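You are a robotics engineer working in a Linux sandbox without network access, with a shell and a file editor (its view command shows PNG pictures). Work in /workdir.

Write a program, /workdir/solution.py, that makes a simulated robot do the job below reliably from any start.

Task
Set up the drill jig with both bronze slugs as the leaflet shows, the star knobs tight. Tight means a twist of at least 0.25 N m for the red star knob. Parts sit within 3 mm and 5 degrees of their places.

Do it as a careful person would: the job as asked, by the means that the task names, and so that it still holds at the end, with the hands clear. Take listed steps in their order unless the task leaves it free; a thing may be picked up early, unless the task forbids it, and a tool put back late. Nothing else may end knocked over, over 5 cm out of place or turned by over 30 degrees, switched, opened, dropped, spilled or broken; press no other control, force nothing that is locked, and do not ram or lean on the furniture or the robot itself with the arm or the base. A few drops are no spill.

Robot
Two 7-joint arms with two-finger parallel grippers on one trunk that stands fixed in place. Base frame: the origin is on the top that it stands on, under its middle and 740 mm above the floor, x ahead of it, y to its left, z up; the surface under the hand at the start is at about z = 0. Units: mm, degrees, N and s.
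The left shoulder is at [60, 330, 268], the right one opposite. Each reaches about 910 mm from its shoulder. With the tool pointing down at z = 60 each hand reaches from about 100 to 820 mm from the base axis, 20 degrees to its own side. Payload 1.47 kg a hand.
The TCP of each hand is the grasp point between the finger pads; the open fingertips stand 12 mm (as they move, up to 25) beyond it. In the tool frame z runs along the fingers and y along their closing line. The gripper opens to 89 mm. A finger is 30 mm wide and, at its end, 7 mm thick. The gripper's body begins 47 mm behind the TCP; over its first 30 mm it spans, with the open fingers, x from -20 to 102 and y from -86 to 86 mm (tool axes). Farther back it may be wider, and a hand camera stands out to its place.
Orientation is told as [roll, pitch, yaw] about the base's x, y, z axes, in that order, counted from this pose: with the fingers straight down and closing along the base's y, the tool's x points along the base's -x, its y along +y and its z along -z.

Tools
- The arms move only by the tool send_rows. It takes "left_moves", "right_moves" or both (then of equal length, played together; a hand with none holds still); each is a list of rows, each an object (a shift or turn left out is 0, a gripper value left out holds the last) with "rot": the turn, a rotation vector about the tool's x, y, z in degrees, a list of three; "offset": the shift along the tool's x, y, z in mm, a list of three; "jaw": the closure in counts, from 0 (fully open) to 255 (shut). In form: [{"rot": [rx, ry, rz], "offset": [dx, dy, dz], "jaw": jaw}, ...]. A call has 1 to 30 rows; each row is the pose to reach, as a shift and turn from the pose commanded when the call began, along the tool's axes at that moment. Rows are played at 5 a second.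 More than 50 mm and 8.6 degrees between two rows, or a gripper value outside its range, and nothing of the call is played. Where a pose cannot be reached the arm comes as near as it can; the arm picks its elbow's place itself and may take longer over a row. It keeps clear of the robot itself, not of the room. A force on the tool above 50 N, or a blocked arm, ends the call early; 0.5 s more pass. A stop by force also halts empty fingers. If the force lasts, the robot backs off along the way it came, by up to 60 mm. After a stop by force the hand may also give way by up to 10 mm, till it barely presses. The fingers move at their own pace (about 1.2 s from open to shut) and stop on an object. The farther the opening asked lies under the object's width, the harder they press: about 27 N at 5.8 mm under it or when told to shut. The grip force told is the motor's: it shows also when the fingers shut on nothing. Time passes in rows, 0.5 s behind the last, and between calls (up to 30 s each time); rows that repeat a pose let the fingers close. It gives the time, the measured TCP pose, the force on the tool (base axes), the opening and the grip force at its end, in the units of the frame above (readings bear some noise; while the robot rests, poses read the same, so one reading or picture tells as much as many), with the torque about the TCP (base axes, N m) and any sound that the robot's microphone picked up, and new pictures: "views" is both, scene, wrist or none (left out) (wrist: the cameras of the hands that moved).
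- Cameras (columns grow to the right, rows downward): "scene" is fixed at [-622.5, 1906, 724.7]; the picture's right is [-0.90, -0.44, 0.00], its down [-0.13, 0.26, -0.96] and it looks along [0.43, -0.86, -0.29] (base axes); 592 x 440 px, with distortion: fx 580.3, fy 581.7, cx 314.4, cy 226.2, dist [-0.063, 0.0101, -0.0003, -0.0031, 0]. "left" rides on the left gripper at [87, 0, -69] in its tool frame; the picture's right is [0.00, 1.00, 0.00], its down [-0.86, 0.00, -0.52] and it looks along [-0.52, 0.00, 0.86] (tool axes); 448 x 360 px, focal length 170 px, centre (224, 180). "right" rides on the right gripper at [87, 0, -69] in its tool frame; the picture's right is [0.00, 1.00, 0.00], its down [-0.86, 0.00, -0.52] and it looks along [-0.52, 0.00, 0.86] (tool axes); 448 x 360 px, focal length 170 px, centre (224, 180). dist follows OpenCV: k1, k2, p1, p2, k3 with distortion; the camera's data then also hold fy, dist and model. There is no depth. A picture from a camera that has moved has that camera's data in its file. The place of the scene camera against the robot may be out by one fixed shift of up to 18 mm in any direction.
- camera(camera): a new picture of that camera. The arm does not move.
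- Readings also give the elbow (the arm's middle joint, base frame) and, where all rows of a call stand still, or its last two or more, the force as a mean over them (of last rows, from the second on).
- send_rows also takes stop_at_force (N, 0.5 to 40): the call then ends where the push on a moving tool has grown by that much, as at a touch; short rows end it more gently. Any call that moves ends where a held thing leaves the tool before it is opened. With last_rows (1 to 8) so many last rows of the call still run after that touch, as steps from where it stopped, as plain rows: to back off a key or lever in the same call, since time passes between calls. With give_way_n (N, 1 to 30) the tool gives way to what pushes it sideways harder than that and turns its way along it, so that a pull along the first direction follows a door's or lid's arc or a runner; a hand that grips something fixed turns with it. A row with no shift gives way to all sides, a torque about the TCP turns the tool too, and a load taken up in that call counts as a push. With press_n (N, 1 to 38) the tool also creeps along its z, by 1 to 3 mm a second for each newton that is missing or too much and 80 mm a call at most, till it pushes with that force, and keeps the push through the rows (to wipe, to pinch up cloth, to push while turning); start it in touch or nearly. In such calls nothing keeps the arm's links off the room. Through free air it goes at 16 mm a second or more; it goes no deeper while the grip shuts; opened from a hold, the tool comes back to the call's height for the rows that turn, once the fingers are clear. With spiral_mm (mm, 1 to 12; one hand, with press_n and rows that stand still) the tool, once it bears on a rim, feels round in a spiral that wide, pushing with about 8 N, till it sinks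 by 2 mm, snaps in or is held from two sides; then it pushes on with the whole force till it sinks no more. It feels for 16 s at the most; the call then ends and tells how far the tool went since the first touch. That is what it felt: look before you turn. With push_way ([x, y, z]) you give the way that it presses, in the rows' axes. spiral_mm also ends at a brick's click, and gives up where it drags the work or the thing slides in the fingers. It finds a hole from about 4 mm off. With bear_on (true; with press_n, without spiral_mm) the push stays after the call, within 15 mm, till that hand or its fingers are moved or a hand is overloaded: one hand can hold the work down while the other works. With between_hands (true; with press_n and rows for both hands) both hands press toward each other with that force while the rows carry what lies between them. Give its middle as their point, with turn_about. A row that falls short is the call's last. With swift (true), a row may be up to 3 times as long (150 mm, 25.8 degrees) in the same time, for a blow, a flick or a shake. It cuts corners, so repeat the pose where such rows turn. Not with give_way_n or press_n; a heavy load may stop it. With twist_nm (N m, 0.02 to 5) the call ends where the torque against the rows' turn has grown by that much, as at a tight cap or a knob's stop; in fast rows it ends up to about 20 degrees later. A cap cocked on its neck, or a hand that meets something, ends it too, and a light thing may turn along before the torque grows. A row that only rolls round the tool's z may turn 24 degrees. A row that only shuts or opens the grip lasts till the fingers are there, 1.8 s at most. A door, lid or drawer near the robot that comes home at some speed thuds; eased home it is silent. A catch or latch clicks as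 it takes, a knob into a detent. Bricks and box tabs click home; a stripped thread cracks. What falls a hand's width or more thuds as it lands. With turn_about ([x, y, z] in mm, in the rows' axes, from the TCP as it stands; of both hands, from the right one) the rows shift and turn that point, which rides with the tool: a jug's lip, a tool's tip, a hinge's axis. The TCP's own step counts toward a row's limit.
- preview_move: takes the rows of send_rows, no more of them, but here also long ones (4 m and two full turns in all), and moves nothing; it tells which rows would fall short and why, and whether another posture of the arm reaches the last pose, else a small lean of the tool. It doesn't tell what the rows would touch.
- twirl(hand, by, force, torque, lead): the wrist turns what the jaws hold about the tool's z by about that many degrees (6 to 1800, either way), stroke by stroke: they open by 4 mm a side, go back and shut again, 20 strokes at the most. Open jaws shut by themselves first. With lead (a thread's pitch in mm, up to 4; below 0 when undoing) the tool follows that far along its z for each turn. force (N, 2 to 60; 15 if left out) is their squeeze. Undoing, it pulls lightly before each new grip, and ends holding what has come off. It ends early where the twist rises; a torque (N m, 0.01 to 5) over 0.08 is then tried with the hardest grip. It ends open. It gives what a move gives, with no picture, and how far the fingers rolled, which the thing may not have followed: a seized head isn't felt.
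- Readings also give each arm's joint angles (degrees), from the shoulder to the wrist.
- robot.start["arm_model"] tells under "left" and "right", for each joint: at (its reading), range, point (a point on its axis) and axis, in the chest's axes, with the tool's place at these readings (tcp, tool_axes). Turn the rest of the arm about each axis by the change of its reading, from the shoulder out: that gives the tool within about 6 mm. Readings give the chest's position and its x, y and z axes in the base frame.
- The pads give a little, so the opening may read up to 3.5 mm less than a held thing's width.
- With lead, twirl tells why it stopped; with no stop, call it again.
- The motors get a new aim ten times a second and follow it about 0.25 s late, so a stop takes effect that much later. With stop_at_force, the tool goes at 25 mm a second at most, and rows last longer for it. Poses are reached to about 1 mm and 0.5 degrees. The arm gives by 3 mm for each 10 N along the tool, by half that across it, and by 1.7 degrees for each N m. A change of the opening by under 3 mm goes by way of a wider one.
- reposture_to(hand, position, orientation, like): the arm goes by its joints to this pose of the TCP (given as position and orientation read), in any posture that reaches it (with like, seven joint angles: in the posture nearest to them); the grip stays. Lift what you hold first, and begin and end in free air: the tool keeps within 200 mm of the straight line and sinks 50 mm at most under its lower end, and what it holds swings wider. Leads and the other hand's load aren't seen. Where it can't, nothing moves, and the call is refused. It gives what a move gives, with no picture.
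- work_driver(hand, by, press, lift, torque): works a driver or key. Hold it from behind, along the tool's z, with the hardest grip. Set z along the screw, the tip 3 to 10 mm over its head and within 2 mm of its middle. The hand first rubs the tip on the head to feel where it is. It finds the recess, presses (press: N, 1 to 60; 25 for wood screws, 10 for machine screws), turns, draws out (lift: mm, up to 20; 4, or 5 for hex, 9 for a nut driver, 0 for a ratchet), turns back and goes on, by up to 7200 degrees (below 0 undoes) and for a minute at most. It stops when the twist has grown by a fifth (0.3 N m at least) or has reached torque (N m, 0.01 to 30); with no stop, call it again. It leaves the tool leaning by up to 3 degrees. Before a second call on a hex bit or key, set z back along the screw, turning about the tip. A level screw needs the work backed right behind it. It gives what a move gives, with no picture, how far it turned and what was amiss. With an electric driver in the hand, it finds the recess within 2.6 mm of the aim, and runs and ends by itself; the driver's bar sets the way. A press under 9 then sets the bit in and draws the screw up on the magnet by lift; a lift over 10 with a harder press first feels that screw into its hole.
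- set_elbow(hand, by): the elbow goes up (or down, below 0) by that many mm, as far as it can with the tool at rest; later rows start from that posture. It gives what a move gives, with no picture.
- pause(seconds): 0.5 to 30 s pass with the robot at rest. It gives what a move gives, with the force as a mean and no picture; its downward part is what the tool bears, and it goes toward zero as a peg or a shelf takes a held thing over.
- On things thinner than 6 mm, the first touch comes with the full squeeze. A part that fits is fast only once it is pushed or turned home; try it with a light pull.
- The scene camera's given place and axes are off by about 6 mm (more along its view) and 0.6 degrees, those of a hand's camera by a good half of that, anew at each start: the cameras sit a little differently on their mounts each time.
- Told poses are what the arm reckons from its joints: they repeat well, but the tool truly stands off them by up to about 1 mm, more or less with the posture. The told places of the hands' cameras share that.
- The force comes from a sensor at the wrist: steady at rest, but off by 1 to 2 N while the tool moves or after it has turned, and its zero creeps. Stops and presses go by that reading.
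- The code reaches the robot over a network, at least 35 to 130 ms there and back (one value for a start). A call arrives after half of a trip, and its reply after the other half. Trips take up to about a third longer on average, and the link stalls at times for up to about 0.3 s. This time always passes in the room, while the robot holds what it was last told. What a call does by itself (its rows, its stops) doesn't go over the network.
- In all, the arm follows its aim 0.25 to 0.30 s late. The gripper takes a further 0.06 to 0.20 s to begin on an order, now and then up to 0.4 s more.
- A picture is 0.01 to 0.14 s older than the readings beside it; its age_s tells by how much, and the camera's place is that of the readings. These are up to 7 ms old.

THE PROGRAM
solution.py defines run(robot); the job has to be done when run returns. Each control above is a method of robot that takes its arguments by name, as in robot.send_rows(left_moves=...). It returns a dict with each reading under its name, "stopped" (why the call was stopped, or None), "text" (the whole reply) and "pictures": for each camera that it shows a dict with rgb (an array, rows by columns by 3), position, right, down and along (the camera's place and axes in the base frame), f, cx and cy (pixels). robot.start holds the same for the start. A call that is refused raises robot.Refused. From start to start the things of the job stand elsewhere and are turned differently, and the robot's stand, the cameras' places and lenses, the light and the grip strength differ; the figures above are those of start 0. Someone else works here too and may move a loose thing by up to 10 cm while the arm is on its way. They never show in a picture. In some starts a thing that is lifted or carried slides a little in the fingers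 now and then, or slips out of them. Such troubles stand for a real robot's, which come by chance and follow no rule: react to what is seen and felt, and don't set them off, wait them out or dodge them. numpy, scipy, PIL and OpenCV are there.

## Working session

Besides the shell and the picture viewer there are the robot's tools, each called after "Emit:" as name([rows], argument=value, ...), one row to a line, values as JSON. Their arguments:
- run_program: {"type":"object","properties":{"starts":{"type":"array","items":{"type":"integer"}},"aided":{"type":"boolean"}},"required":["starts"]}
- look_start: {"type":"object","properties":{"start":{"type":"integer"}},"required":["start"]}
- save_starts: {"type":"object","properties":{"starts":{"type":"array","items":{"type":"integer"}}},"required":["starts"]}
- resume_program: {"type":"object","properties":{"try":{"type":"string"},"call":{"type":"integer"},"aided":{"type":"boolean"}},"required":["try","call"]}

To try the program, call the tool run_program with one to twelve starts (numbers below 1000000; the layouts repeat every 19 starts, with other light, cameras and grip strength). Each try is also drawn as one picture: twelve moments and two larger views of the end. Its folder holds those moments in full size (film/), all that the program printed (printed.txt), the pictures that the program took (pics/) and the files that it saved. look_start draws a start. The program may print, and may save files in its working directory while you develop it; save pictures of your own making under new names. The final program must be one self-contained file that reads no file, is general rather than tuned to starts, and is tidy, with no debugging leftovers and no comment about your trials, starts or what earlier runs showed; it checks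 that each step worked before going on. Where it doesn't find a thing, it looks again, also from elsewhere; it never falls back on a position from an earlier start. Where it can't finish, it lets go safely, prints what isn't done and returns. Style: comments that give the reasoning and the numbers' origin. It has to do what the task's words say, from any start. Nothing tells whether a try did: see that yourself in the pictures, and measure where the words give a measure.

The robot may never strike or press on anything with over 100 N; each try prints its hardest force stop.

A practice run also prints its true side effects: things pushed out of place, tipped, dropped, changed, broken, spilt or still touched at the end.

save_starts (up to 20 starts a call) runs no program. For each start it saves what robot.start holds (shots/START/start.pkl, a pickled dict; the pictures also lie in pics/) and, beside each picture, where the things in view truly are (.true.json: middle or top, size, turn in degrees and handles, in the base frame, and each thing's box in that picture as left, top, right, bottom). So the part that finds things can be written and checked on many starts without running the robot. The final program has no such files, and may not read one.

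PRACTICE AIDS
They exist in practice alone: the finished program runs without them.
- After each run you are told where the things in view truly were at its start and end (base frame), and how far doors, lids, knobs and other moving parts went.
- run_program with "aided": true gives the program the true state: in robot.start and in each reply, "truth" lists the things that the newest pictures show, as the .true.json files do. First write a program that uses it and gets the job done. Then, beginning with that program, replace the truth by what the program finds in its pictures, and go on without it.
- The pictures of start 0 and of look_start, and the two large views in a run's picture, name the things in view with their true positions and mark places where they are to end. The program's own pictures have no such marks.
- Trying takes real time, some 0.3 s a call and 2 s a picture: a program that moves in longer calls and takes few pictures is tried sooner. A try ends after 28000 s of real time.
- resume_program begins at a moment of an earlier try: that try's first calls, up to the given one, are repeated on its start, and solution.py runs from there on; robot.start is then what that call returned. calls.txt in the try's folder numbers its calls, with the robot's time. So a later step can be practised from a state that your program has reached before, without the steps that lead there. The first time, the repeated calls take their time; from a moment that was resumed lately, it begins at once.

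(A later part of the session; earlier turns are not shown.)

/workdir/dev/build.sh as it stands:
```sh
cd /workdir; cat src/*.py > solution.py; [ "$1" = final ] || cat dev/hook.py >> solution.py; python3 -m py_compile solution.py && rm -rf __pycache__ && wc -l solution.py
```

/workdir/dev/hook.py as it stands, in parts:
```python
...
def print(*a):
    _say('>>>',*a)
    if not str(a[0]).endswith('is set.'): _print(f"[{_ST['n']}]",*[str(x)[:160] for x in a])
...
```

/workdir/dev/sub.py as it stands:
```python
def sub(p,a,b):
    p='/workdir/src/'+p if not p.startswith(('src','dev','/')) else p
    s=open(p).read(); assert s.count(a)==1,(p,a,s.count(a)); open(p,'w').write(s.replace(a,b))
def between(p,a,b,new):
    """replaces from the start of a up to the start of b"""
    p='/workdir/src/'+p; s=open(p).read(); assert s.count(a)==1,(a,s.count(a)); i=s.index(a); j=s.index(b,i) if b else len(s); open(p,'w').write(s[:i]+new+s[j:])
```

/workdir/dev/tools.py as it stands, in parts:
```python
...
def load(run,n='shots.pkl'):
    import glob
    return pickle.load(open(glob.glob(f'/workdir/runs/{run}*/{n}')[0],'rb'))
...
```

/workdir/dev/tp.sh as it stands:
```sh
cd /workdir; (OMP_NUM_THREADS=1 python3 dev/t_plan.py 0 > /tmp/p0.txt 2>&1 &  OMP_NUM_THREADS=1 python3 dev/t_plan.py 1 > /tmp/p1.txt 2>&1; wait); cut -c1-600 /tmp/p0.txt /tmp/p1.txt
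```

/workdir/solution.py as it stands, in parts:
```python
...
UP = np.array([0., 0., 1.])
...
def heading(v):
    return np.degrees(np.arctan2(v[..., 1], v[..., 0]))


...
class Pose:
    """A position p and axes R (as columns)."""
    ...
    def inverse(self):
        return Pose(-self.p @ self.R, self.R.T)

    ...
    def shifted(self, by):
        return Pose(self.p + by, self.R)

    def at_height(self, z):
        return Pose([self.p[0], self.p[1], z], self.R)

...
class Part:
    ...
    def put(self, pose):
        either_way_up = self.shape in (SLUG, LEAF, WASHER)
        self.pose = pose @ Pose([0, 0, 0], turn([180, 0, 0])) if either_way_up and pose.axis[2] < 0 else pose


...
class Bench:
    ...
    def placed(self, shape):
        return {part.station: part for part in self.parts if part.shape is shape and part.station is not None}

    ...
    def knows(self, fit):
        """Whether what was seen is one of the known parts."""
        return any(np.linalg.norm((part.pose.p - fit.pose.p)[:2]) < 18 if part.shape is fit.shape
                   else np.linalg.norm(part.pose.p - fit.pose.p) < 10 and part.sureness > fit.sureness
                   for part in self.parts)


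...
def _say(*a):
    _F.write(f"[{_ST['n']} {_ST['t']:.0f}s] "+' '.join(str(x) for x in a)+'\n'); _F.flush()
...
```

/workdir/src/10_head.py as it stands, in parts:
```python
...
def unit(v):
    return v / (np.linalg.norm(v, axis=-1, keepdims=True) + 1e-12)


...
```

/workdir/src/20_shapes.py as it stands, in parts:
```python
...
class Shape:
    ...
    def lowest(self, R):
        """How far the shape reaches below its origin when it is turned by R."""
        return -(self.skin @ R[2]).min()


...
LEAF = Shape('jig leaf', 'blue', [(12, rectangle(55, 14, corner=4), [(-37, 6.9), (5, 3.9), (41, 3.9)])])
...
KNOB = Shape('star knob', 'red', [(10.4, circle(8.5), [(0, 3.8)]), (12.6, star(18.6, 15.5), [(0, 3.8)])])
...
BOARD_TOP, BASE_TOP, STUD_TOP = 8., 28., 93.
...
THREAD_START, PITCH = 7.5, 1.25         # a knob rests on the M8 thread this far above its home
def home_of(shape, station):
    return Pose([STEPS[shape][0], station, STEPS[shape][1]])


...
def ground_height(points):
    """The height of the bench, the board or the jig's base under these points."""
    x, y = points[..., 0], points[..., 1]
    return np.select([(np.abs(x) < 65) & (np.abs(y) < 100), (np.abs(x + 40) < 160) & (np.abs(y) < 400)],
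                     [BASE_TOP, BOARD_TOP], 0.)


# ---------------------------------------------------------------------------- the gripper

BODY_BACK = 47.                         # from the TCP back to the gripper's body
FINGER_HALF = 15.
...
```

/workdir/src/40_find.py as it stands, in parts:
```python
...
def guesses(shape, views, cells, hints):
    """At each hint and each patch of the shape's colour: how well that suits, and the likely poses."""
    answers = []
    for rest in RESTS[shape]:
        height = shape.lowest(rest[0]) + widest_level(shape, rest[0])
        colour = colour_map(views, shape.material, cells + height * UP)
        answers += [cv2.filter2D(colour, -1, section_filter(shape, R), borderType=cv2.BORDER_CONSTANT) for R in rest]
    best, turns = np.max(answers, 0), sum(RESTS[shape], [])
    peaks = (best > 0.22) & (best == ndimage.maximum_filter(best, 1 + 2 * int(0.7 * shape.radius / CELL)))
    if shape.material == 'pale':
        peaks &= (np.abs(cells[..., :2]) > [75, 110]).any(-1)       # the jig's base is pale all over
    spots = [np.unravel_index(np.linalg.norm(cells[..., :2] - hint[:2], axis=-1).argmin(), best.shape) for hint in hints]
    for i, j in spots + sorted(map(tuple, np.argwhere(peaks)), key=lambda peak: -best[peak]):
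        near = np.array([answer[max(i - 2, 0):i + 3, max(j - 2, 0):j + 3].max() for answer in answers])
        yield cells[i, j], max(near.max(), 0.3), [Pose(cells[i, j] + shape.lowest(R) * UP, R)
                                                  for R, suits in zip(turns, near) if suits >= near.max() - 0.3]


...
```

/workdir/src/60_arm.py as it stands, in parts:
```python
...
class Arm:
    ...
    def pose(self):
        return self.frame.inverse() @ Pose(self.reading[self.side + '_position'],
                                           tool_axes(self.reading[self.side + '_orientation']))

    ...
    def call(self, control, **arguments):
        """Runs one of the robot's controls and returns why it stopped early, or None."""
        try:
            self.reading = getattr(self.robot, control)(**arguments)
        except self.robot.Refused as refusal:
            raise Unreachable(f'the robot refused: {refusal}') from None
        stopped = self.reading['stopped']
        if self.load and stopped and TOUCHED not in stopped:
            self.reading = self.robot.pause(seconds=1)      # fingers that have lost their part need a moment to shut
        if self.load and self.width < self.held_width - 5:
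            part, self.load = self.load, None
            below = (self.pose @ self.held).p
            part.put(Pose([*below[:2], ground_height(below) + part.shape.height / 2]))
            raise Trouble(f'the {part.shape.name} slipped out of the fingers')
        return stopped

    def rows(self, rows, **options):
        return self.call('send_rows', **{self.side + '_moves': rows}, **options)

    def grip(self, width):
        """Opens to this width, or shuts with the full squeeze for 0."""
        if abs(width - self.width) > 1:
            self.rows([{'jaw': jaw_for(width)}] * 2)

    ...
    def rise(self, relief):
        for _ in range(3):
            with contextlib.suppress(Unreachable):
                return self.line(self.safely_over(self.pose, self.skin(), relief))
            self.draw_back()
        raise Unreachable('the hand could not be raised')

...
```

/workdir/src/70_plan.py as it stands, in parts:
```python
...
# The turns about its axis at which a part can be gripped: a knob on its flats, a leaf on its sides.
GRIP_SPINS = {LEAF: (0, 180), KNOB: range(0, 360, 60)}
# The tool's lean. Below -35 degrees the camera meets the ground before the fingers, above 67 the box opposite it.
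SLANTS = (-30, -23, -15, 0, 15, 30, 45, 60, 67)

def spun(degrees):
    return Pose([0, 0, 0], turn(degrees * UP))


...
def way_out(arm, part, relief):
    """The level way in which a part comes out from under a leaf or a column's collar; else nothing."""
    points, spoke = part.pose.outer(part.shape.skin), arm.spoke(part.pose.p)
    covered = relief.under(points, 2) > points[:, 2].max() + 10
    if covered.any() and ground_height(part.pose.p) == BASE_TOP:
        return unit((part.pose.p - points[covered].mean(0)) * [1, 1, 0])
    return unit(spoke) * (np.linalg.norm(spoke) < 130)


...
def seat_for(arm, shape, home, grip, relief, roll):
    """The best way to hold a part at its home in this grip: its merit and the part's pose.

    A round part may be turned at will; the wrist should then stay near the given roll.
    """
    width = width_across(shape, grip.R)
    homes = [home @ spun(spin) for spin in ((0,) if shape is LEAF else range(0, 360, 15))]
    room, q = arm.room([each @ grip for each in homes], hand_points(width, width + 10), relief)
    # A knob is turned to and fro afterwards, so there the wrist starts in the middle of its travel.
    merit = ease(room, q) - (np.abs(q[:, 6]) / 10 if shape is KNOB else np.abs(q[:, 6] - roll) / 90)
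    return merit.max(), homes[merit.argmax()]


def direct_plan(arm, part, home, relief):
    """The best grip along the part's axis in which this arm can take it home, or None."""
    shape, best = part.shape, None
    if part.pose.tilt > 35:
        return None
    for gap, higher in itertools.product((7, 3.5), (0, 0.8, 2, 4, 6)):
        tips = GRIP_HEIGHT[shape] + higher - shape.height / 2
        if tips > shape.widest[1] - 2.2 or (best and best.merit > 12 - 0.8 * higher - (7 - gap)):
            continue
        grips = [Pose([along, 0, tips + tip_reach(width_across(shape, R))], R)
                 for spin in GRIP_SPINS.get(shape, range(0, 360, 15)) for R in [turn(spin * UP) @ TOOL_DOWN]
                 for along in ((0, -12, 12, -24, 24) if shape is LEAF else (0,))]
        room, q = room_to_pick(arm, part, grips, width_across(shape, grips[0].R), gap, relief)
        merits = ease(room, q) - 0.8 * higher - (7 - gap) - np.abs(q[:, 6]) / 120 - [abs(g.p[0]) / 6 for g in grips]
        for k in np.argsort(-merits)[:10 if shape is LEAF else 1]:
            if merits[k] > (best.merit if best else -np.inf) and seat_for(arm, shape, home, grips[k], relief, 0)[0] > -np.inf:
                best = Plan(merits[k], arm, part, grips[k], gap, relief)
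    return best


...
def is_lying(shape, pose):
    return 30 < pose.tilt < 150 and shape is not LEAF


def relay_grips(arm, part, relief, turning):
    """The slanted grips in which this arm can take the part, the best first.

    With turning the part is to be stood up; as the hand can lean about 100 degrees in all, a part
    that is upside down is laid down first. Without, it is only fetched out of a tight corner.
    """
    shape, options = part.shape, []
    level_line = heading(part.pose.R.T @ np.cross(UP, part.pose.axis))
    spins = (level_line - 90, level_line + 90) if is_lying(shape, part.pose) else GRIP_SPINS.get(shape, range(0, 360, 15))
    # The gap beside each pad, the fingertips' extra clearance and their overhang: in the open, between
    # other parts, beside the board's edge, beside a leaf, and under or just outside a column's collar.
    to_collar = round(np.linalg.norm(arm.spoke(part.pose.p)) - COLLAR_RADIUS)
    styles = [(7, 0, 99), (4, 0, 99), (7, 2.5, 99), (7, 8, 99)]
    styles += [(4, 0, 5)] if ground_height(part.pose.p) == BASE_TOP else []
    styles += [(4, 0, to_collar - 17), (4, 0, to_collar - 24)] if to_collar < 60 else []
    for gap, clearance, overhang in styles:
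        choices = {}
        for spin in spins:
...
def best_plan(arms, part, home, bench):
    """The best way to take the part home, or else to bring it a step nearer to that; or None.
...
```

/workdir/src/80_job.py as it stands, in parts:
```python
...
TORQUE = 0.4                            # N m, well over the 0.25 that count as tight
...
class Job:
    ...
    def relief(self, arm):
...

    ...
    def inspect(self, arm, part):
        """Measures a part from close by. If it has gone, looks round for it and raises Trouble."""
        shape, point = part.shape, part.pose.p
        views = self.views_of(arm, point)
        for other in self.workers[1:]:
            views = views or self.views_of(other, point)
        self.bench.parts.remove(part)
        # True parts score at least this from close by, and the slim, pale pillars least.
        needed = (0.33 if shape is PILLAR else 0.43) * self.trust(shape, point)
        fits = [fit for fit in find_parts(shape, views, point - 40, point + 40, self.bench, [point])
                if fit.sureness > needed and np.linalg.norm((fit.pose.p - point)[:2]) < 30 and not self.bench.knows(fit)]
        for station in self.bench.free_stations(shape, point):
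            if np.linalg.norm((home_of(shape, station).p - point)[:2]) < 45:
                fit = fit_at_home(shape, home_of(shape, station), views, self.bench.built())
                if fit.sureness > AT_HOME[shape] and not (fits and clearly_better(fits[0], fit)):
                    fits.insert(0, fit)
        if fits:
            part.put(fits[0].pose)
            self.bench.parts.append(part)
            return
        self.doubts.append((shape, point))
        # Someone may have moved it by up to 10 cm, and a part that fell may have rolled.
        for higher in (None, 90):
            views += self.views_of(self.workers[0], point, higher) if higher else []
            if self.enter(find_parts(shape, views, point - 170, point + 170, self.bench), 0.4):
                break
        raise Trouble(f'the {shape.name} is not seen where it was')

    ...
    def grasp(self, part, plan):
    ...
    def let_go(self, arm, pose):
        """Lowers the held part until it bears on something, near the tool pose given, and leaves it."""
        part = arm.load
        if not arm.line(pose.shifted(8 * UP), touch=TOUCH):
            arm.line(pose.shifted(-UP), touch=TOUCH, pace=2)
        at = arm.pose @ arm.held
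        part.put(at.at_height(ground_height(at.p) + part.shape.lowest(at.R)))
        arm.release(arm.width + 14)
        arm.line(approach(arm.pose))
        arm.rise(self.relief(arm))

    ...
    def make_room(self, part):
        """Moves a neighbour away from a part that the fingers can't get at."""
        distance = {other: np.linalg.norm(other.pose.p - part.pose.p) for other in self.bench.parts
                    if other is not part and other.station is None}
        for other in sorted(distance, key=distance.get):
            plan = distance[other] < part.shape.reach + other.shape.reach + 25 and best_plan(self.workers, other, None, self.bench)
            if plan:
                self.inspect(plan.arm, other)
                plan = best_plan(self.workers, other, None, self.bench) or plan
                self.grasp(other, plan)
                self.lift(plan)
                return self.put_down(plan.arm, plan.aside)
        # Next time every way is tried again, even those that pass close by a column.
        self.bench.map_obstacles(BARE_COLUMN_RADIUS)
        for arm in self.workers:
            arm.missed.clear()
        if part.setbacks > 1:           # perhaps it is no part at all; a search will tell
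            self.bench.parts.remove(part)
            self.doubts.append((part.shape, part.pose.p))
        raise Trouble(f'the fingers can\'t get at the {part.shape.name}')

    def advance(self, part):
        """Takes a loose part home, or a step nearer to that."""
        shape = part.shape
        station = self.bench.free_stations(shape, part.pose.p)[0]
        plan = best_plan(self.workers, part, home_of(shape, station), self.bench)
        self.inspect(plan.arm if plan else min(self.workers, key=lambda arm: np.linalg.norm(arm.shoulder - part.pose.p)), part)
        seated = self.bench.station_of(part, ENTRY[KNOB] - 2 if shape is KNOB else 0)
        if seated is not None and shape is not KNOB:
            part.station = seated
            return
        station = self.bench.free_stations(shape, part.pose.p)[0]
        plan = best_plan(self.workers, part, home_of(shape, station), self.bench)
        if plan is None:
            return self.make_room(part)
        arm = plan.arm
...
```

```bash
cd /workdir; cat > /tmp/e.py <<'EOF'
exec(open('/workdir/dev/sub.py').read())
sub('70_plan.py','return unit((part.pose.p - points[covered].mean(0)) * [1, 1, 0])','return 0.4 * unit((part.pose.p - points[covered].mean(0)) * [1, 1, 0])')
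EOF
python3 /tmp/e.py; bash dev/build.sh;  (OMP_NUM_THREADS=1 timeout 570 python3 dev/t_onjig.py 5 4 > /tmp/c0.txt 2>&1 & OMP_NUM_THREADS=1 timeout 570 python3 dev/t_onjig.py 6,57 > /tmp/c1.txt 2>&1; wait); cat /tmp/c0.txt /tmp/c1.txt; bash dev/tp.sh; awk 'length>120 {print FILENAME": "FNR": "length}' src/*.py
```

```text
1978 solution.py
washer 0 x=-50,-15,10,28,50,82
  0 D0    D0    D0    D0    D0    NONE 
 18 D0    r0    r0    r0    D0    NONE 
 28   .     .   NONE  NONE  r0    NONE 
 50   .     .     .     .     .   NONE 
 72   .     .   NONE  NONE  r0    NONE 
 82 r0    r0    r0    r0    D0    NONE 
 95 D0    D0    D0    D0    D0    NONE 
31 s
drill guide 0 x=-50,-15,10,28,50,82
  0 D0    D0    D0    D0    D0    r30  
 18 D0    r0    r0    r0    D0    r15  
 28 r0    NONE  r15   r15   r15   r15  
 50   .     .     .     .     .   r15  
 72 r0    r0    r0    r0    r15   r15  
 82 D0    r0    r0    r0    D0    r15  
 95 D0    D0    D0    D0    D0    D0   
56 s
star knob 57 x=-50,-15,10,28,50,82
  0 r0    r0    r0    r0    r0    r15  
 18   .   r0    r0    r0    r0    r15  
 28   .     .     .     .     .   r15  
 50   .     .     .     .     .   r15  
 72   .     .   r15   r15   r0    r15  
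 82 r0    r0    r0    r0    r0    r15  
 95 r23   r23   r30   r30   r30   r15  
78 s
start0 14s turn slug@[260, 373]/0 l 15>15 m34; turn guide@[163, -47]/179 l 30>59 m15; turn guide@[154, -144]/90 l 23>67 m16; turn guide@[156, 346]/177 l 30>57 m6; turn guide@[255, 131]/90 l 23>67 m21; tight washer@[254, 205]/0 6.5 l
start20 5s tight washer@[255, 205]/0 6.5 l
start22 7s turn knob@[212, -333]/0 l 0>0 m32
start24 7s tight washer@[256, 204]/0 6.6 l; turn knob@[148, 232]/0 r 15>15 m31
start26 8s turn slug@[151, 261]/0 r 23>23 m34; tight washer@[256, 205]/0 6.6 l
start28 7s turn leaf@[205, 317]/23 l 45>45 m4
start31 11s turn pillar@[510, -169]/90 l 30>30 m25; turn pillar@[205, -170]/90 l 23>67 m27; turn ring@[146, 238]/14 r 18>26 m29
start33 5s tight washer@[254, 157]/0 7.2 l
start36 8s turn guide@[117, 34]/0 l 15>15 m35; tight washer@[254, 205]/0 6.5 l
start10 10s turn slug@[177, -39]/89 l 60>29 m27; turn guide@[576, 298]/91 l 30>30 m19; turn guide@[481, 206]/91 l 23>68 m17; tight washer@[256, 206]/0 6.5 l
start21 7s tight washer@[255, 157]/0 7.2 l; turn knob@[187, -115]/57 l 30>27 m28
start23 8s turn guide@[177, -304]/0 l 23>23 m34
start25 5s tight washer@[257, 205]/0 6.6 l
start27 7s tight washer@[205, 107]/0 7.3 l; turn knob@[170, -393]/0 r 30>30 m29; turn knob@[70, 66]/0 r 23>23 m28
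start30 8s turn knob@[195, -405]/52 r 23>23 m26; turn knob@[304, -421]/52 r 0>52 m20
start32 7s tight washer@[254, 204]/0 6.5 l; turn knob@[193, -83]/57 l 23>34 m28
start35 11s turn slug@[243, -410]/0 l 30>30 m33; tight guide@[504, -53]/0 7.3 l; turn knob@[137, 225]/0 r 15>15 m31
start37 9s turn slug@[278, 375]/0 l 15>15 m34; tight washer@[257, 205]/0 6.6 l
src/40_find.py: 61: 121
src/70_plan.py: 107: 126
src/70_plan.py: 195: 122
src/80_job.py: 139: 121
src/80_job.py: 266: 131
src/80_job.py: 287: 127
src/80_job.py: 324: 122
```

```bash
cd /workdir; cat > /tmp/e.py <<'EOF'
exec(open('/workdir/dev/sub.py').read())
sub('40_find.py','''    spots = [np.unravel_index(np.linalg.norm(cells[..., :2] - hint[:2], axis=-1).argmin(), best.shape) for hint in hints]
''','''    spots = [np.unravel_index(np.linalg.norm((cells - hint)[..., :2], axis=-1).argmin(), best.shape) for hint in hints]
''')
sub('70_plan.py','''            if merits[k] > (best.merit if best else -np.inf) and seat_for(arm, shape, home, grips[k], relief, 0)[0] > -np.inf:
''','''            better = merits[k] > (best.merit if best else -np.inf)
            if better and seat_for(arm, shape, home, grips[k], relief, 0)[0] > -np.inf:
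''')
sub('70_plan.py','''    spins = (level_line - 90, level_line + 90) if is_lying(shape, part.pose) else GRIP_SPINS.get(shape, range(0, 360, 15))
''','''    spins = (level_line - 90, level_line + 90) if is_lying(shape, part.pose) else GRIP_SPINS.get(shape, ANY_SPIN)
''')
sub('70_plan.py','for spin in GRIP_SPINS.get(shape, range(0, 360, 15)) for R','for spin in GRIP_SPINS.get(shape, ANY_SPIN) for R')
sub('70_plan.py','((0,) if shape is LEAF else range(0, 360, 15))','((0,) if shape is LEAF else ANY_SPIN)')
sub('70_plan.py','''KNOB: range(0, 360, 60)}
''','''KNOB: range(0, 360, 60)}
ANY_SPIN = range(0, 360, 15)
''')
sub('80_job.py','''                if fit.sureness > needed and np.linalg.norm((fit.pose.p - point)[:2]) < 30 and not self.bench.knows(fit)]
''','''                if fit.sureness > needed and np.linalg.norm((fit.pose.p - point)[:2]) < 30
                and not self.bench.knows(fit)]
''')
sub('80_job.py','''            plan = distance[other] < part.shape.reach + other.shape.reach + 25 and best_plan(self.workers, other, None, self.bench)
            if plan:
''','''            in_the_way = distance[other] < part.shape.reach + other.shape.reach + 25
            if in_the_way and (plan := best_plan(self.workers, other, None, self.bench)):
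''')
sub('80_job.py','''        self.inspect(plan.arm if plan else min(self.workers, key=lambda arm: np.linalg.norm(arm.shoulder - part.pose.p)), part)
''','''        nearest = min(self.workers, key=lambda arm: np.linalg.norm(arm.shoulder - part.pose.p))
        self.inspect(plan.arm if plan else nearest, part)
''')
sub('80_job.py','''                    at = arm.pose @ arm.held
                    self.let_go(arm, arm.pose.shifted(UP * (ground_height(at.p) + arm.load.shape.lowest(at.R) - at.p[2])))
''','''                    self.let_go(arm, on_ground(arm.load.shape, arm.pose @ arm.held) @ arm.held.inverse())
''')
sub('80_job.py','''        at = arm.pose @ arm.held
        part.put(at.at_height(ground_height(at.p) + part.shape.lowest(at.R)))
''','''        part.put(on_ground(part.shape, arm.pose @ arm.held))
''')
sub('60_arm.py','''            below = (self.pose @ self.held).p
            part.put(Pose([*below[:2], ground_height(below) + part.shape.height / 2]))
''','''            part.put(on_ground(part.shape, Pose((self.pose @ self.held).p)))
''')
sub('20_shapes.py','''                     [BASE_TOP, BOARD_TOP], 0.)
''','''                     [BASE_TOP, BOARD_TOP], 0.)


def on_ground(shape, pose):
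    return pose.at_height(ground_height(pose.p) + shape.lowest(pose.R))
''')
EOF
python3 /tmp/e.py
cat > dev/probe_torque.py <<'EOF'
import os as _os
_S=int(_os.getcwd().split('start')[-1].split('/')[0]) if 'start' in _os.getcwd() else 0
_say('cwd',_os.getcwd())
_ins=Job.insert
def _ins2(j,arm,st):
    _ins(j,arm,st)
    if arm.load.shape is KNOB and not j.bench.placed(KNOB) and not _ST.get('forced'):
        _ST['forced']=1; arm.held=arm.held@spun(0); arm.load.pose=arm.load.pose.shifted(4*UP); _say('forcing a new grip')
Job.insert=_ins2
_fin=Job.finish
def _fin2(j):
    try:
        out=[]
        for st,part in j.bench.placed(KNOB).items():
            part.station=None; j.inspect(j.workers[0],part)
            plan=best_plan(j.workers,part,home_of(KNOB,st),j.bench); arm=plan.arm
            j.grasp(part,plan); arm.load=None; part.station=st
            tz=lambda:arm.reading[arm.side+'_torque'][2]
            arm.call('pause',seconds=1); t0=tz(); y0=heading(arm.pose.R[:,0]); rec=[]
            for sense in (1,-1):
                for k in range(14):
                    arm.rows([{'rot':[0,0,sense*0.6]}]*2); rec.append((round(float((heading(arm.pose.R[:,0])-y0+180)%360-180),1),round(tz()-t0,2)))
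                    if sense>0 and abs(tz()-t0)>0.28: break
                rec.append('|')
            _say('TORQUE',st,rec)
            arm.call('twirl',hand=arm.side,by=360,force=15,torque=TORQUE,lead=PITCH); arm.rise(j.relief(arm))
    except Exception: _say(_tb.format_exc())
    _fin(j)
Job.finish=_fin2
EOF
bash dev/build.sh; cat dev/probe_torque.py >> solution.py; python3 -m py_compile solution.py; rm -rf __pycache__; awk 'length>120 {print FILENAME": "FNR": "length}' src/*.py; python3 -m pyflakes --version 2>&1 | head -1
```

```text
1983 solution.py
python3.13: No module named pyflakes
```

Emit:
run_program(starts=[43,44,52,54,55,56,79,86], aided=true)

```text
start 43: the program ran to its end; ended at 1252 s after 502 calls; force stops 0; side effects: none; picture: runs/022_start43/film.png
truly, at the start (base frame, mm): white seat ring middle [222.0, 72.0, 19.0], turned -162.0 degrees; bronze slug middle [241.0, 287.0, 26.0], turned -156.0 degrees; rest pillar middle [303.0, 5.0, 39.0], turned -116.0 degrees; blue jig leaf middle [541.0, 287.0, 13.0], turned 111.0 degrees; black drill guide middle [110.0, 110.0, 11.0], turned -42.0 degrees; thick washer middle [255.0, 205.0, 18.0], turned -90.0 degrees; white seat ring middle [442.0, -136.0, 19.0], turned 177.0 degrees; bronze slug middle [376.0, -214.0, 26.0], turned 55.0 degrees; rest pillar middle [148.0, 27.0, 31.0], turned 82.0 degrees; blue jig leaf middle [253.0, -318.0, 14.0], turned 98.0 degrees; black drill guide middle [312.0, 120.0, 19.0], turned -49.0 degrees; thick washer middle [255.0, -145.0, 18.0], turned -90.0 degrees; red star knob middle [146.0, 233.0, 12.0], turned 42.0 degrees; red star knob middle [439.0, -303.0, 20.0], turned 135.0 degrees; jig base middle [410.0, 30.0, 51.0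], turned -90.0 degrees; drill jig leaflet middle [638.0, 30.0, 133.0], turned -90.0 degrees
truly, at the end (base frame, mm): white seat ring middle [377.0, 80.0, 27.0], turned 164.0 degrees; bronze slug middle [377.0, 81.0, 46.0], turned 163.0 degrees; rest pillar middle [454.0, 80.0, 48.0], turned -157.0 degrees; blue jig leaf middle [413.0, 80.0, 70.0], turned -90.0 degrees; black drill guide middle [375.0, 80.0, 76.0], turned -87.0 degrees; white seat ring middle [377.0, -20.0, 27.0], turned -178.0 degrees; bronze slug middle [377.0, -19.0, 46.0], turned 71.0 degrees; rest pillar middle [454.0, -20.0, 48.0], turned 7.0 degrees; blue jig leaf middle [413.0, -20.0, 70.0], turned -90.0 degrees; black drill guide middle [376.0, -20.0, 76.0], turned -70.0 degrees; red star knob middle [418.0, 80.0, 92.0], turned 66.0 degrees; red star knob middle [418.0, -20.0, 92.0], turned 124.0 degrees
truly, parts that move: brown mailer left front ear turns from 90 (shut) to 0 (open) degrees: -0 at the start, -0 to -0 on the way, -0 at the end; brown mailer left outer wall turns from 90 (shut) to 0 (open) degrees: 0 at the start, 0 to 0 on the way, 0 at the end; brown mailer lid turns from 90 (shut) to 0 (open) degrees: -0 at the start, -0 to -0 on the way, -0 at the end
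[502] The jig is set up and both star knobs are tight.

start 44: the program ran to its end; ended at 1255 s after 528 calls; force stops 0; side effects: none; picture: runs/022_start44/film.png
truly, at the start (base frame, mm): white seat ring middle [213.0, 15.0, 19.0], turned 55.0 degrees; bronze slug middle [296.0, 50.0, 26.0], turned 154.0 degrees; rest pillar middle [277.0, 100.0, 39.0], turned -117.0 degrees; blue jig leaf middle [476.0, 274.0, 20.0], turned 136.0 degrees; black drill guide middle [361.0, 380.0, 19.0], turned 36.0 degrees; thick washer middle [255.0, 205.0, 18.0], turned -90.0 degrees; white seat ring middle [254.0, -78.0, 19.0], turned -65.0 degrees; bronze slug middle [396.0, -311.0, 26.0], turned 177.0 degrees; rest pillar middle [382.0, -166.0, 39.0], turned 17.0 degrees; blue jig leaf middle [502.0, -239.0, 17.0], turned -112.0 degrees; black drill guide middle [231.0, -298.0, 19.0], turned 6.0 degrees; thick washer middle [255.0, -145.0, 18.0], turned -90.0 degrees; red star knob middle [215.0, 323.0, 20.0], turned 88.0 degrees; red star knob middle [340.0, -282.0, 20.0], turned -70.0 degrees; jig base middle [410.0, 30.0, 51.0], turned -90.0 degrees; jig kit board middle [370.0, 30.0, 10.0], turned -90.0 degrees
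truly, at the end (base frame, mm): white seat ring middle [376.0, 80.0, 27.0], turned 15.0 degrees; bronze slug middle [376.0, 81.0, 46.0], turned 132.0 degrees; rest pillar middle [454.0, 80.0, 48.0], turned -178.0 degrees; blue jig leaf middle [413.0, 80.0, 70.0], turned -90.0 degrees; black drill guide middle [376.0, 80.0, 76.0], turned -25.0 degrees; thick washer middle [418.0, 81.0, 78.0], turned -105.0 degrees; white seat ring middle [376.0, -20.0, 27.0], turned -85.0 degrees; bronze slug middle [377.0, -19.0, 46.0], turned -161.0 degrees; rest pillar middle [454.0, -20.0, 48.0], turned 0.0 degrees; blue jig leaf middle [413.0, -20.0, 70.0], turned -90.0 degrees; black drill guide middle [376.0, -20.0, 76.0], turned 39.0 degrees; thick washer middle [418.0, -20.0, 78.0], turned -71.0 degrees; red star knob middle [418.0, 80.0, 92.0], turned 67.0 degrees; red star knob middle [418.0, -20.0, 92.0], turned -86.0 degrees
[112] Setback: the rest pillar slipped out of the fingers.
[303] Setback: the drill guide slipped out of the fingers.
[342] Setback: the washer slipped out of the fingers.
[528] The jig is set up and both star knobs are tight.

start 52: the program ran to its end; ended at 1941 s after 1046 calls; force stops 0; side effects: none; picture: runs/022_start52/film.png
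truly, at the start (base frame, mm): white seat ring middle [359.0, 304.0, 19.0], turned -124.0 degrees; bronze slug middle [240.0, -15.0, 26.0], turned 79.0 degrees; rest pillar middle [307.0, 1.0, 39.0], turned 145.0 degrees; blue jig leaf middle [262.0, 278.0, 14.0], turned -176.0 degrees; thick washer middle [255.0, 155.0, 18.0], turned -90.0 degrees; white seat ring middle [233.0, -287.0, 19.0], turned -17.0 degrees; bronze slug middle [128.0, -54.0, 18.0], turned -126.0 degrees; rest pillar middle [171.0, -134.0, 31.0], turned -22.0 degrees; blue jig leaf middle [389.0, -333.0, 18.0], turned -166.0 degrees; black drill guide middle [182.0, 43.0, 11.0], turned 12.0 degrees; thick washer middle [255.0, -195.0, 18.0], turned -90.0 degrees; red star knob middle [440.0, 125.0, 20.0], turned 58.0 degrees; red star knob middle [128.0, -192.0, 12.0], turned -162.0 degrees; jig base middle [410.0, -20.0, 51.0], turned -90.0 degrees; jig kit board middle [370.0, -20.0, 10.0], turned -90.0 degrees; drill jig leaflet middle [638.0, -20.0, 133.0], turned -90.0 degrees
truly, at the end (base frame, mm): white seat ring middle [376.0, 30.0, 27.0], turned -153.0 degrees; bronze slug middle [375.0, 30.0, 46.0], turned 117.0 degrees; rest pillar middle [454.0, 30.0, 48.0], turned 179.0 degrees; blue jig leaf middle [413.0, 31.0, 70.0], turned -91.0 degrees; black drill guide middle [376.0, 31.0, 76.0], turned -85.0 degrees; thick washer middle [418.0, 30.0, 78.0], turned -135.0 degrees; white seat ring middle [376.0, -70.0, 27.0], turned 29.0 degrees; bronze slug middle [376.0, -71.0, 46.0], turned -98.0 degrees; rest pillar middle [454.0, -70.0, 48.0], turned 41.0 degrees; blue jig leaf middle [413.0, -69.0, 70.0], turned -90.0 degrees; black drill guide middle [376.0, -69.0, 76.0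], turned -18.0 degrees; thick washer middle [419.0, -70.0, 78.0], turned -89.0 degrees; red star knob middle [418.0, 30.0, 92.0], turned 5.0 degrees; red star knob middle [418.0, -70.0, 93.0], turned -54.0 degrees
truly, parts that move: brown mailer left back ear turns from 90 (shut) to 0 (open) degrees: 0 at the start, 0 to 0 on the way, 0 at the end; brown mailer left outer wall turns from 90 (shut) to 0 (open) degrees: 0 at the start, 0 to 0 on the way, 0 at the end; brown mailer left wall top turns from 90 (shut) to 0 (open) degrees: 0 at the start, 0 to 0 on the way, 0 at the end; brown mailer left inner wall turns from 90 (shut) to 0 (open) degrees: 0 at the start, 0 to 0 on the way, 0 at the end; brown mailer back wall turns from 90 (shut) to 0 (open) degrees: -0 at the start, -0 to -0 on the way, -0 at the end; brown mailer left lid wing turns from 90 (shut) to 0 (open) degrees: 0 at the start, 0 to 0 on the way, 0 at the end; brown mailer left front ear turns from 90 (shut) to 0 (open) degrees: -0 at the start, -0 to -0 on the way, -0 at the end; brown mailer front wall turns from 90 (shut) to 0 (open) degrees: 0 at the start, 0 to 0 on the way, 0 at the end
[417] Setback: the star knob is not tight yet.
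[433] Setback: the washer is not seen where it was.
[509] Setback: the washer is not seen where it was.
[519] A view was left out: the pose is out of reach.
[578] Setback: no loose washer was seen.
[628] Setback: no loose washer was seen.
[703] Setback: no loose washer was seen.
[747] A view was left out: the pose is out of reach.
[766] Setback: no loose washer was seen.
[819] Setback: no loose washer was seen.
[888] Setback: no loose washer was seen.
[898] A view was left out: the pose is out of reach.
[957] Setback: no loose washer was seen.
[1007] Setback: no loose washer was seen.
[1009] Giving up: a washer could not be set.
[1046] Not done: 1 x washer, 1 x star knob

start 54: the program ran to its end; ended at 1291 s after 526 calls; force stops 0; side effects: none; picture: runs/022_start54/film.png
truly, at the start (base frame, mm): white seat ring middle [466.0, 247.0, 19.0], turned -133.0 degrees; bronze slug middle [385.0, 232.0, 26.0], turned -167.0 degrees; rest pillar middle [451.0, 113.0, 39.0], turned 121.0 degrees; blue jig leaf middle [281.0, 23.0, 14.0], turned 144.0 degrees; black drill guide middle [273.0, 222.0, 19.0], turned 48.0 degrees; thick washer middle [255.0, 105.0, 18.0], turned -90.0 degrees; white seat ring middle [367.0, -237.0, 19.0], turned -60.0 degrees; bronze slug middle [242.0, -410.0, 26.0], turned -48.0 degrees; rest pillar middle [322.0, -315.0, 40.0], turned 105.0 degrees; blue jig leaf middle [215.0, -127.0, 14.0], turned -135.0 degrees; black drill guide middle [503.0, -53.0, 19.0], turned -89.0 degrees; thick washer middle [255.0, -245.0, 18.0], turned -90.0 degrees; red star knob middle [135.0, 225.0, 12.0], turned -159.0 degrees; red star knob middle [350.0, -404.0, 20.0], turned -171.0 degrees; jig base middle [410.0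, -70.0, 51.0], turned -90.0 degrees; jig kit board middle [370.0, -70.0, 10.0], turned -90.0 degrees
truly, at the end (base frame, mm): white seat ring middle [376.0, -20.0, 27.0], turned -149.0 degrees; bronze slug middle [377.0, -20.0, 46.0], turned -179.0 degrees; rest pillar middle [454.0, -20.0, 48.0], turned 86.0 degrees; blue jig leaf middle [413.0, -20.0, 70.0], turned -90.0 degrees; black drill guide middle [377.0, -20.0, 76.0], turned 26.0 degrees; thick washer middle [418.0, -20.0, 78.0], turned -90.0 degrees; white seat ring middle [377.0, -120.0, 27.0], turned -29.0 degrees; bronze slug middle [376.0, -120.0, 46.0], turned -98.0 degrees; rest pillar middle [454.0, -120.0, 48.0], turned 113.0 degrees; blue jig leaf middle [413.0, -119.0, 70.0], turned -90.0 degrees; black drill guide middle [376.0, -119.0, 76.0], turned -87.0 degrees; thick washer middle [418.0, -120.0, 78.0], turned -60.0 degrees; red star knob middle [418.0, -20.0, 92.0], turned -115.0 degrees; red star knob middle [418.0, -120.0, 92.0], turned 171.0 degrees
truly, parts that move: brown mailer left inner wall turns from 90 (shut) to 0 (open) degrees: 0 at the start, 0 to 0 on the way, 0 at the end; brown mailer left wall top turns from 90 (shut) to 0 (open) degrees: 0 at the start, 0 to 0 on the way, 0 at the end; brown mailer left back ear turns from 90 (shut) to 0 (open) degrees: 0 at the start, 0 to 0 on the way, 0 at the end; brown mailer left outer wall turns from 90 (shut) to 0 (open) degrees: 0 at the start, 0 to 0 on the way, 0 at the end
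[526] The jig is set up and both star knobs are tight.

start 55: the program ran to its end; ended at 1189 s after 497 calls; force stops 0; side effects: none; picture: runs/022_start55/film.png
truly, at the start (base frame, mm): white seat ring middle [486.0, 193.0, 19.0], turned 149.0 degrees; bronze slug middle [380.0, 357.0, 26.0], turned -47.0 degrees; rest pillar middle [251.0, 336.0, 39.0], turned 160.0 degrees; blue jig leaf middle [264.0, 65.0, 14.0], turned 38.0 degrees; black drill guide middle [118.0, 34.0, 11.0], turned 68.0 degrees; thick washer middle [255.0, 205.0, 18.0], turned -90.0 degrees; white seat ring middle [520.0, -231.0, 19.0], turned -151.0 degrees; bronze slug middle [297.0, 158.0, 26.0], turned 134.0 degrees; rest pillar middle [225.0, -27.0, 39.0], turned -176.0 degrees; blue jig leaf middle [391.0, -228.0, 21.0], turned -144.0 degrees; black drill guide middle [175.0, -64.0, 11.0], turned 77.0 degrees; thick washer middle [255.0, -145.0, 18.0], turned -90.0 degrees; red star knob middle [171.0, 19.0, 12.0], turned -72.0 degrees; red star knob middle [283.0, -72.0, 20.0], turned -104.0 degrees; jig base middle [410.0, 30.0, 51.0], turned -90.0 degrees; jig kit board middle [370.0, 30.0, 10.0], turned -90.0 degrees
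truly, at the end (base frame, mm): white seat ring middle [376.0, 80.0, 27.0], turned 133.0 degrees; bronze slug middle [377.0, 80.0, 46.0], turned -85.0 degrees; rest pillar middle [454.0, 80.0, 48.0], turned 106.0 degrees; blue jig leaf middle [413.0, 80.0, 70.0], turned -90.0 degrees; black drill guide middle [376.0, -19.0, 76.0], turned 35.0 degrees; white seat ring middle [376.0, -20.0, 27.0], turned -126.0 degrees; bronze slug middle [376.0, -20.0, 46.0], turned 145.0 degrees; rest pillar middle [454.0, -20.0, 48.0], turned 136.0 degrees; blue jig leaf middle [412.0, -19.0, 70.0], turned -90.0 degrees; black drill guide middle [376.0, 79.0, 76.0], turned 113.0 degrees; red star knob middle [418.0, 80.0, 92.0], turned -70.0 degrees; red star knob middle [418.0, -20.0, 92.0], turned -141.0 degrees
truly, parts that move: brown mailer left outer wall turns from 90 (shut) to 0 (open) degrees: 0 at the start, 0 to 0 on the way, 0 at the end; brown mailer left lid wing turns from 90 (shut) to 0 (open) degrees: 0 at the start, 0 to 0 on the way, 0 at the end; brown mailer left front ear turns from 90 (shut) to 0 (open) degrees: -0 at the start, -0 to -0 on the way, -0 at the end
[497] The jig is set up and both star knobs are tight.

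start 56: the program ran to its end; ended at 1587 s after 672 calls; force stops 0; side effects: none; picture: runs/022_start56/film.png
truly, at the start (base frame, mm): white seat ring middle [216.0, 135.0, 19.0], turned -99.0 degrees; bronze slug middle [277.0, 375.0, 26.0], turned 62.0 degrees; rest pillar middle [202.0, 73.0, 31.0], turned -136.0 degrees; blue jig leaf middle [444.0, 339.0, 14.0], turned 69.0 degrees; black drill guide middle [96.0, 161.0, 11.0], turned 123.0 degrees; thick washer middle [255.0, 205.0, 18.0], turned -90.0 degrees; white seat ring middle [325.0, -305.0, 19.0], turned 55.0 degrees; bronze slug middle [296.0, 100.0, 26.0], turned -50.0 degrees; rest pillar middle [293.0, 29.0, 39.0], turned -46.0 degrees; blue jig leaf middle [271.0, -246.0, 14.0], turned 90.0 degrees; black drill guide middle [438.0, -131.0, 19.0], turned -28.0 degrees; thick washer middle [255.0, -145.0, 18.0], turned -90.0 degrees; red star knob middle [150.0, -20.0, 12.0], turned -23.0 degrees; red star knob middle [402.0, -297.0, 20.0], turned -112.0 degrees; jig base middle [410.0, 30.0, 51.0], turned -90.0 degrees; jig kit board middle [370.0, 30.0, 10.0], turned -90.0 degrees
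truly, at the end (base frame, mm): white seat ring middle [376.0, 80.0, 27.0], turned -138.0 degrees; bronze slug middle [376.0, -20.0, 46.0], turned -2.0 degrees; rest pillar middle [454.0, 80.0, 48.0], turned 174.0 degrees; blue jig leaf middle [412.0, 80.0, 70.0], turned -90.0 degrees; black drill guide middle [375.0, 80.0, 76.0], turned 0.0 degrees; thick washer middle [417.0, 81.0, 78.0], turned -119.0 degrees; white seat ring middle [376.0, -20.0, 27.0], turned 84.0 degrees; bronze slug middle [377.0, 81.0, 46.0], turned -90.0 degrees; rest pillar middle [454.0, -20.0, 48.0], turned -84.0 degrees; blue jig leaf middle [413.0, -20.0, 70.0], turned -91.0 degrees; black drill guide middle [376.0, -20.0, 76.0], turned -22.0 degrees; thick washer middle [419.0, -20.0, 78.0], turned -108.0 degrees; red star knob middle [418.0, -20.0, 92.0], turned -116.0 degrees; red star knob middle [418.0, 80.0, 92.0], turned -116.0 degrees
truly, parts that move: brown mailer left back ear turns from 90 (shut) to 0 (open) degrees: 0 at the start, 0 to 0 on the way, 0 at the end; brown mailer left outer wall turns from 90 (shut) to 0 (open) degrees: 0 at the start, 0 to 0 on the way, 0 at the end; brown mailer back wall turns from 90 (shut) to 0 (open) degrees: -0 at the start, -0 to -0 on the way, -0 at the end; brown mailer lid turns from 90 (shut) to 0 (open) degrees: -0 at the start, -0 to -0 on the way, -0 at the end
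[129] Setback: the seat ring slipped out of the fingers.
[164] Setback: the seat ring slipped out of the fingers.
[267] Setback: the jig leaf slipped out of the fingers.
[280] Setback: the jig leaf slipped out of the fingers.
[375] Setback: the drill guide slipped out of the fingers.
[386] Setback: the drill guide is not seen where it was.
[421] Setback: the drill guide slipped out of the fingers.
[456] Setback: the drill guide slipped out of the fingers.
[468] Setback: the drill guide is not seen where it was.
[672] The jig is set up and both star knobs are tight.

start 79: the program ran to its end; ended at 1209 s after 503 calls; force stops 0; side effects: none; picture: runs/022_start79/film.png
truly, at the start (base frame, mm): bronze slug middle [145.0, 11.0, 18.0], turned 119.0 degrees; rest pillar middle [140.0, -93.0, 31.0], turned -61.0 degrees; blue jig leaf middle [469.0, 259.0, 18.0], turned 9.0 degrees; black drill guide middle [396.0, 240.0, 19.0], turned -128.0 degrees; thick washer middle [255.0, 105.0, 18.0], turned -90.0 degrees; white seat ring middle [165.0, -164.0, 11.0], turned -162.0 degrees; bronze slug middle [301.0, -87.0, 26.0], turned -169.0 degrees; rest pillar middle [346.0, -203.0, 39.0], turned 174.0 degrees; blue jig leaf middle [457.0, -374.0, 14.0], turned -94.0 degrees; black drill guide middle [321.0, -423.0, 19.0], turned -114.0 degrees; thick washer middle [255.0, -245.0, 18.0], turned -90.0 degrees; red star knob middle [253.0, -31.0, 20.0], turned 78.0 degrees; red star knob middle [211.0, -332.0, 20.0], turned -174.0 degrees; drill jig leaflet middle [638.0, -70.0, 133.0], turned -90.0 degrees; jig base middle [410.0, -70.0, 51.0], turned -90.0 degrees; jig kit board middle [370.0, -70.0, 10.0], turned -90.0 degrees
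truly, at the end (base frame, mm): white seat ring middle [376.0, -20.0, 27.0], turned -101.0 degrees; bronze slug middle [376.0, -20.0, 46.0], turned 140.0 degrees; rest pillar middle [454.0, -120.0, 48.0], turned -118.0 degrees; blue jig leaf middle [412.0, -20.0, 70.0], turned -91.0 degrees; black drill guide middle [375.0, -19.0, 76.0], turned -142.0 degrees; thick washer middle [417.0, -20.0, 78.0], turned -90.0 degrees; white seat ring middle [376.0, -120.0, 27.0], turned -115.0 degrees; bronze slug middle [376.0, -120.0, 46.0], turned -124.0 degrees; rest pillar middle [454.0, -20.0, 48.0], turned 159.0 degrees; blue jig leaf middle [413.0, -120.0, 70.0], turned -90.0 degrees; black drill guide middle [376.0, -120.0, 76.0], turned -57.0 degrees; thick washer middle [418.0, -120.0, 78.0], turned -60.0 degrees; red star knob middle [418.0, -20.0, 92.0], turned 36.0 degrees; red star knob middle [418.0, -120.0, 92.0], turned 32.0 degrees
truly, parts that move: brown mailer left lid wing turns from 90 (shut) to 0 (open) degrees: 0 at the start, 0 to 0 on the way, 0 at the end
[503] The jig is set up and both star knobs are tight.

start 86: the program ran to its end; ended at 1455 s after 629 calls; force stops 0; side effects: none; picture: runs/022_start86/film.png
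truly, at the start (base frame, mm): white seat ring middle [284.0, 40.0, 19.0], turned -3.0 degrees; bronze slug middle [176.0, -40.0, 15.0], turned -85.0 degrees; rest pillar middle [205.0, 123.0, 31.0], turned -1.0 degrees; blue jig leaf middle [449.0, 344.0, 18.0], turned 17.0 degrees; black drill guide middle [575.0, 298.0, 11.0], turned 90.0 degrees; thick washer middle [255.0, 205.0, 18.0], turned -90.0 degrees; white seat ring middle [272.0, -34.0, 19.0], turned -15.0 degrees; bronze slug middle [377.0, -305.0, 26.0], turned -165.0 degrees; rest pillar middle [140.0, -154.0, 31.0], turned -28.0 degrees; blue jig leaf middle [402.0, -158.0, 14.0], turned 135.0 degrees; black drill guide middle [497.0, -121.0, 19.0], turned -71.0 degrees; thick washer middle [255.0, -145.0, 18.0], turned -90.0 degrees; red star knob middle [325.0, 246.0, 20.0], turned -145.0 degrees; red star knob middle [256.0, -304.0, 20.0], turned -156.0 degrees; jig base middle [410.0, 30.0, 51.0], turned -90.0 degrees; jig kit board middle [370.0, 30.0, 10.0], turned -90.0 degrees
truly, at the end (base frame, mm): white seat ring middle [376.0, 80.0, 27.0], turned -27.0 degrees; bronze slug middle [377.0, 81.0, 46.0], turned 131.0 degrees; rest pillar middle [454.0, 80.0, 48.0], turned -64.0 degrees; blue jig leaf middle [413.0, 80.0, 70.0], turned -90.0 degrees; black drill guide middle [377.0, 80.0, 76.0], turned 178.0 degrees; thick washer middle [418.0, 80.0, 78.0], turned -89.0 degrees; white seat ring middle [376.0, -20.0, 27.0], turned -43.0 degrees; bronze slug middle [376.0, -20.0, 46.0], turned -137.0 degrees; rest pillar middle [454.0, -20.0, 48.0], turned 38.0 degrees; blue jig leaf middle [413.0, -20.0, 70.0], turned -90.0 degrees; black drill guide middle [377.0, -20.0, 76.0],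 turned -85.0 degrees; thick washer middle [418.0, -20.0, 78.0], turned -73.0 degrees; red star knob middle [418.0, 80.0, 92.0], turned 171.0 degrees; red star knob middle [418.0, -20.0, 92.0], turned -146.0 degrees
truly, parts that move: brown mailer left front ear turns from 90 (shut) to 0 (open) degrees: -0 at the start, -0 to -0 on the way, -0 at the end; brown mailer left inner wall turns from 90 (shut) to 0 (open) degrees: 0 at the start, 0 to 0 on the way, 0 at the end
[81] Setback: the rest pillar is not seen where it was.
[629] The jig is set up and both star knobs are tight.
```

```bash
cd /workdir
sed -n '/forcing a new grip/,/no loose washer/p' runs/022_start52/dev.txt | cut -c1-200 | head -50; python3 - <<'EOF'
import pickle
L=pickle.load(open('/workdir/runs/022_start52/log.pkl','rb'))
for e in L:
    if e[0]=='call' and e[2]=='twirl':
        r=e[4]; s=e[3]['hand']; print(e[1],r['time_s'],r[s+'_position'],r[s+'_orientation'],r[s+'_joint angles'][6],r.get('fingers rolled'),r.get('strokes'),r['stopped'])
EOF
```

```text
[371 658s] forcing a new grip
[378 668s] find star knob 2 80 [([8.0, 51.0, 100.0], 1, 0.78), ([-25.0, 70.0, 41.0], 73, 0.31), ([-27.0, 9.0, 43.0], 63, 0.25)]
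[378 668s] athome 2 [-0.3, 0.4, 7.3] tilt 0.1 sup 0.87 sure 0.87 true-est [0.5, -0.8, 0.2] tilt 0
[378 668s] inspected right star knob [7.7, 50.4, 99.8] 0 true-est [0.5, -0.8, 0.2] tilt 0
[378 668s] plan right merit 14.3 slant 0 aside None
[382 676s] grasped w 32.0 want 33.5 err [0.6, -0.1, 0.0]
[385 844s] STOP twirl the twist at the wrist rose to the torque asked for
[385 844s] tight tips 94.0
[388 847s] athome 1 [-0.4, 0.2, 0.0] tilt 0.1 sup 0.87 sure 0.87 true-est [0.6, -0.6, -0.5] tilt 0
[388 847s] >>> The star knob at the left station is set.
[404 876s] find star knob 2 80 [([-283.0, -171.0, 11.0], 0, 0.72)]
[404 876s] inspected left star knob [-282.8, -171.5, 11.0] 0 true-est [0.9, -0.3, 1.0] tilt 0
[404 876s] plan left merit 11.2 slant 0 aside None
[408 885s] grasped w 32.0 want 33.5 err [-0.5, -0.6, 0.4]
[412 891s] inhand [0.1, 0.0, 0.2, 0.0, 0.1, 0.1] sup 0.88 ex 48 true-est [0.5, 0.5, 0.4] tilt 1
[412 891s] home [0.1, 0.1, -0.1]
[415 896s] felt -0.7 [-0.6, 0.5, -0.7] [-0.1, 0.0, 0.3]
[417 1028s] >>> Setback: the star knob is not tight yet.
[425 1038s] athome 2 [-0.1, 0.4, -1.8] tilt 0.0 sup 0.80 sure 0.80 true-est [-0.1, 1.1, 1.2] tilt 0
[425 1038s] athome 2 [-0.0, 1.1, -0.8] tilt 0.1 sup 0.82 sure 0.82 true-est [-0.0, 0.4, 0.2] tilt 0
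[425 1038s] athome 2 [0.2, 0.2, -1.6] tilt 0.0 sup 0.24 sure 0.00 true-est [0.8, 0.4, 1.1] tilt 0
[429 1044s] find washer 2 80 [([8.0, -50.0, 78.0], 0, 0.27)]
[429 1044s] athome 2 [-0.1, 0.1, -1.4] tilt 0.0 sup 0.52 sure 0.00 true-est [1.1, 0.5, 0.9] tilt 0
[429 1044s] find washer 2 340 [([-55.0, -14.0, 33.0], 14, 0.17), ([-49.0, 21.0, 31.0], 0, 0.13)]
[433 1050s] find washer 4 340 [([-52.0, 12.0, 31.0], 0, 0.18)]
[433 1050s] >>> Setback: the washer is not seen where it was.
[501 1148s] find washer 27 770 [([-56.0, -1.0, 33.0], 17, 0.2), ([-51.0, 21.0, 31.0], 0, 0.13)]
[501 1148s] athome 3 [-0.1, 0.1, -1.4] tilt 0.0 sup 0.27 sure 0.02 true-est [1.6, -0.5, 0.9] tilt 0
[505 1156s] find washer 2 80 [([-53.0, -12.0, 30.0], 0, 0.22)]
[505 1156s] find washer 2 340 [([-182.0, 29.0, 10.0], 0, 0.25), ([-53.0, -12.0, 30.0], 0, 0.22), ([-18.0, 119.0, 10.0], 0, 0.11)]
[509 1162s] find washer 4 340 [([-54.0, 6.0, 30.0], 0, 0.21), ([-54.0, -16.0, 35.0], 4, 0.2)]
[509 1162s] >>> Setback: the washer is not seen where it was.
[519 1177s] >>> A view was left out: the pose is out of reach.
[578 1262s] find washer 26 770 [([-54.0, 12.0, 31.0], 24, 0.19), ([-54.0, -11.0, 30.0], 20, 0.16)]
[578 1262s] athome 3 [-0.2, -0.1, -1.3] tilt 0.0 sup 0.27 sure 0.02 true-est [1.2, 0.7, 0.8] tilt 0
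[578 1262s] >>> Setback: no loose washer was seen.
383 742.8 [417.4, 30.1, 121.6] [0.0, -0.2, 63.9] 160.9 1060.0 7 None
384 807.8 [417.6, 30.6, 119.0] [0.1, 0.1, 63.3] 161.9 900.0 6 None
385 843.5 [417.7, 30.6, 118.6] [0.7, 0.5, -117.2] -11.1 222.0 4 the twist at the wrist rose to the torque asked for
416 962.3 [417.7, -70.4, 119.7] [0.3, 0.2, -54.5] -168.8 1090.0 7 None
417 1027.8 [418.0, -70.7, 115.5] [0.2, -0.1, -54.5] -167.3 900.0 6 None
1036 1926.1 [417.2, 29.7, 117.0] [0.2, 1.0, -114.8] -20.0 1.0 2 the twist at the wrist rose to the torque asked for
```

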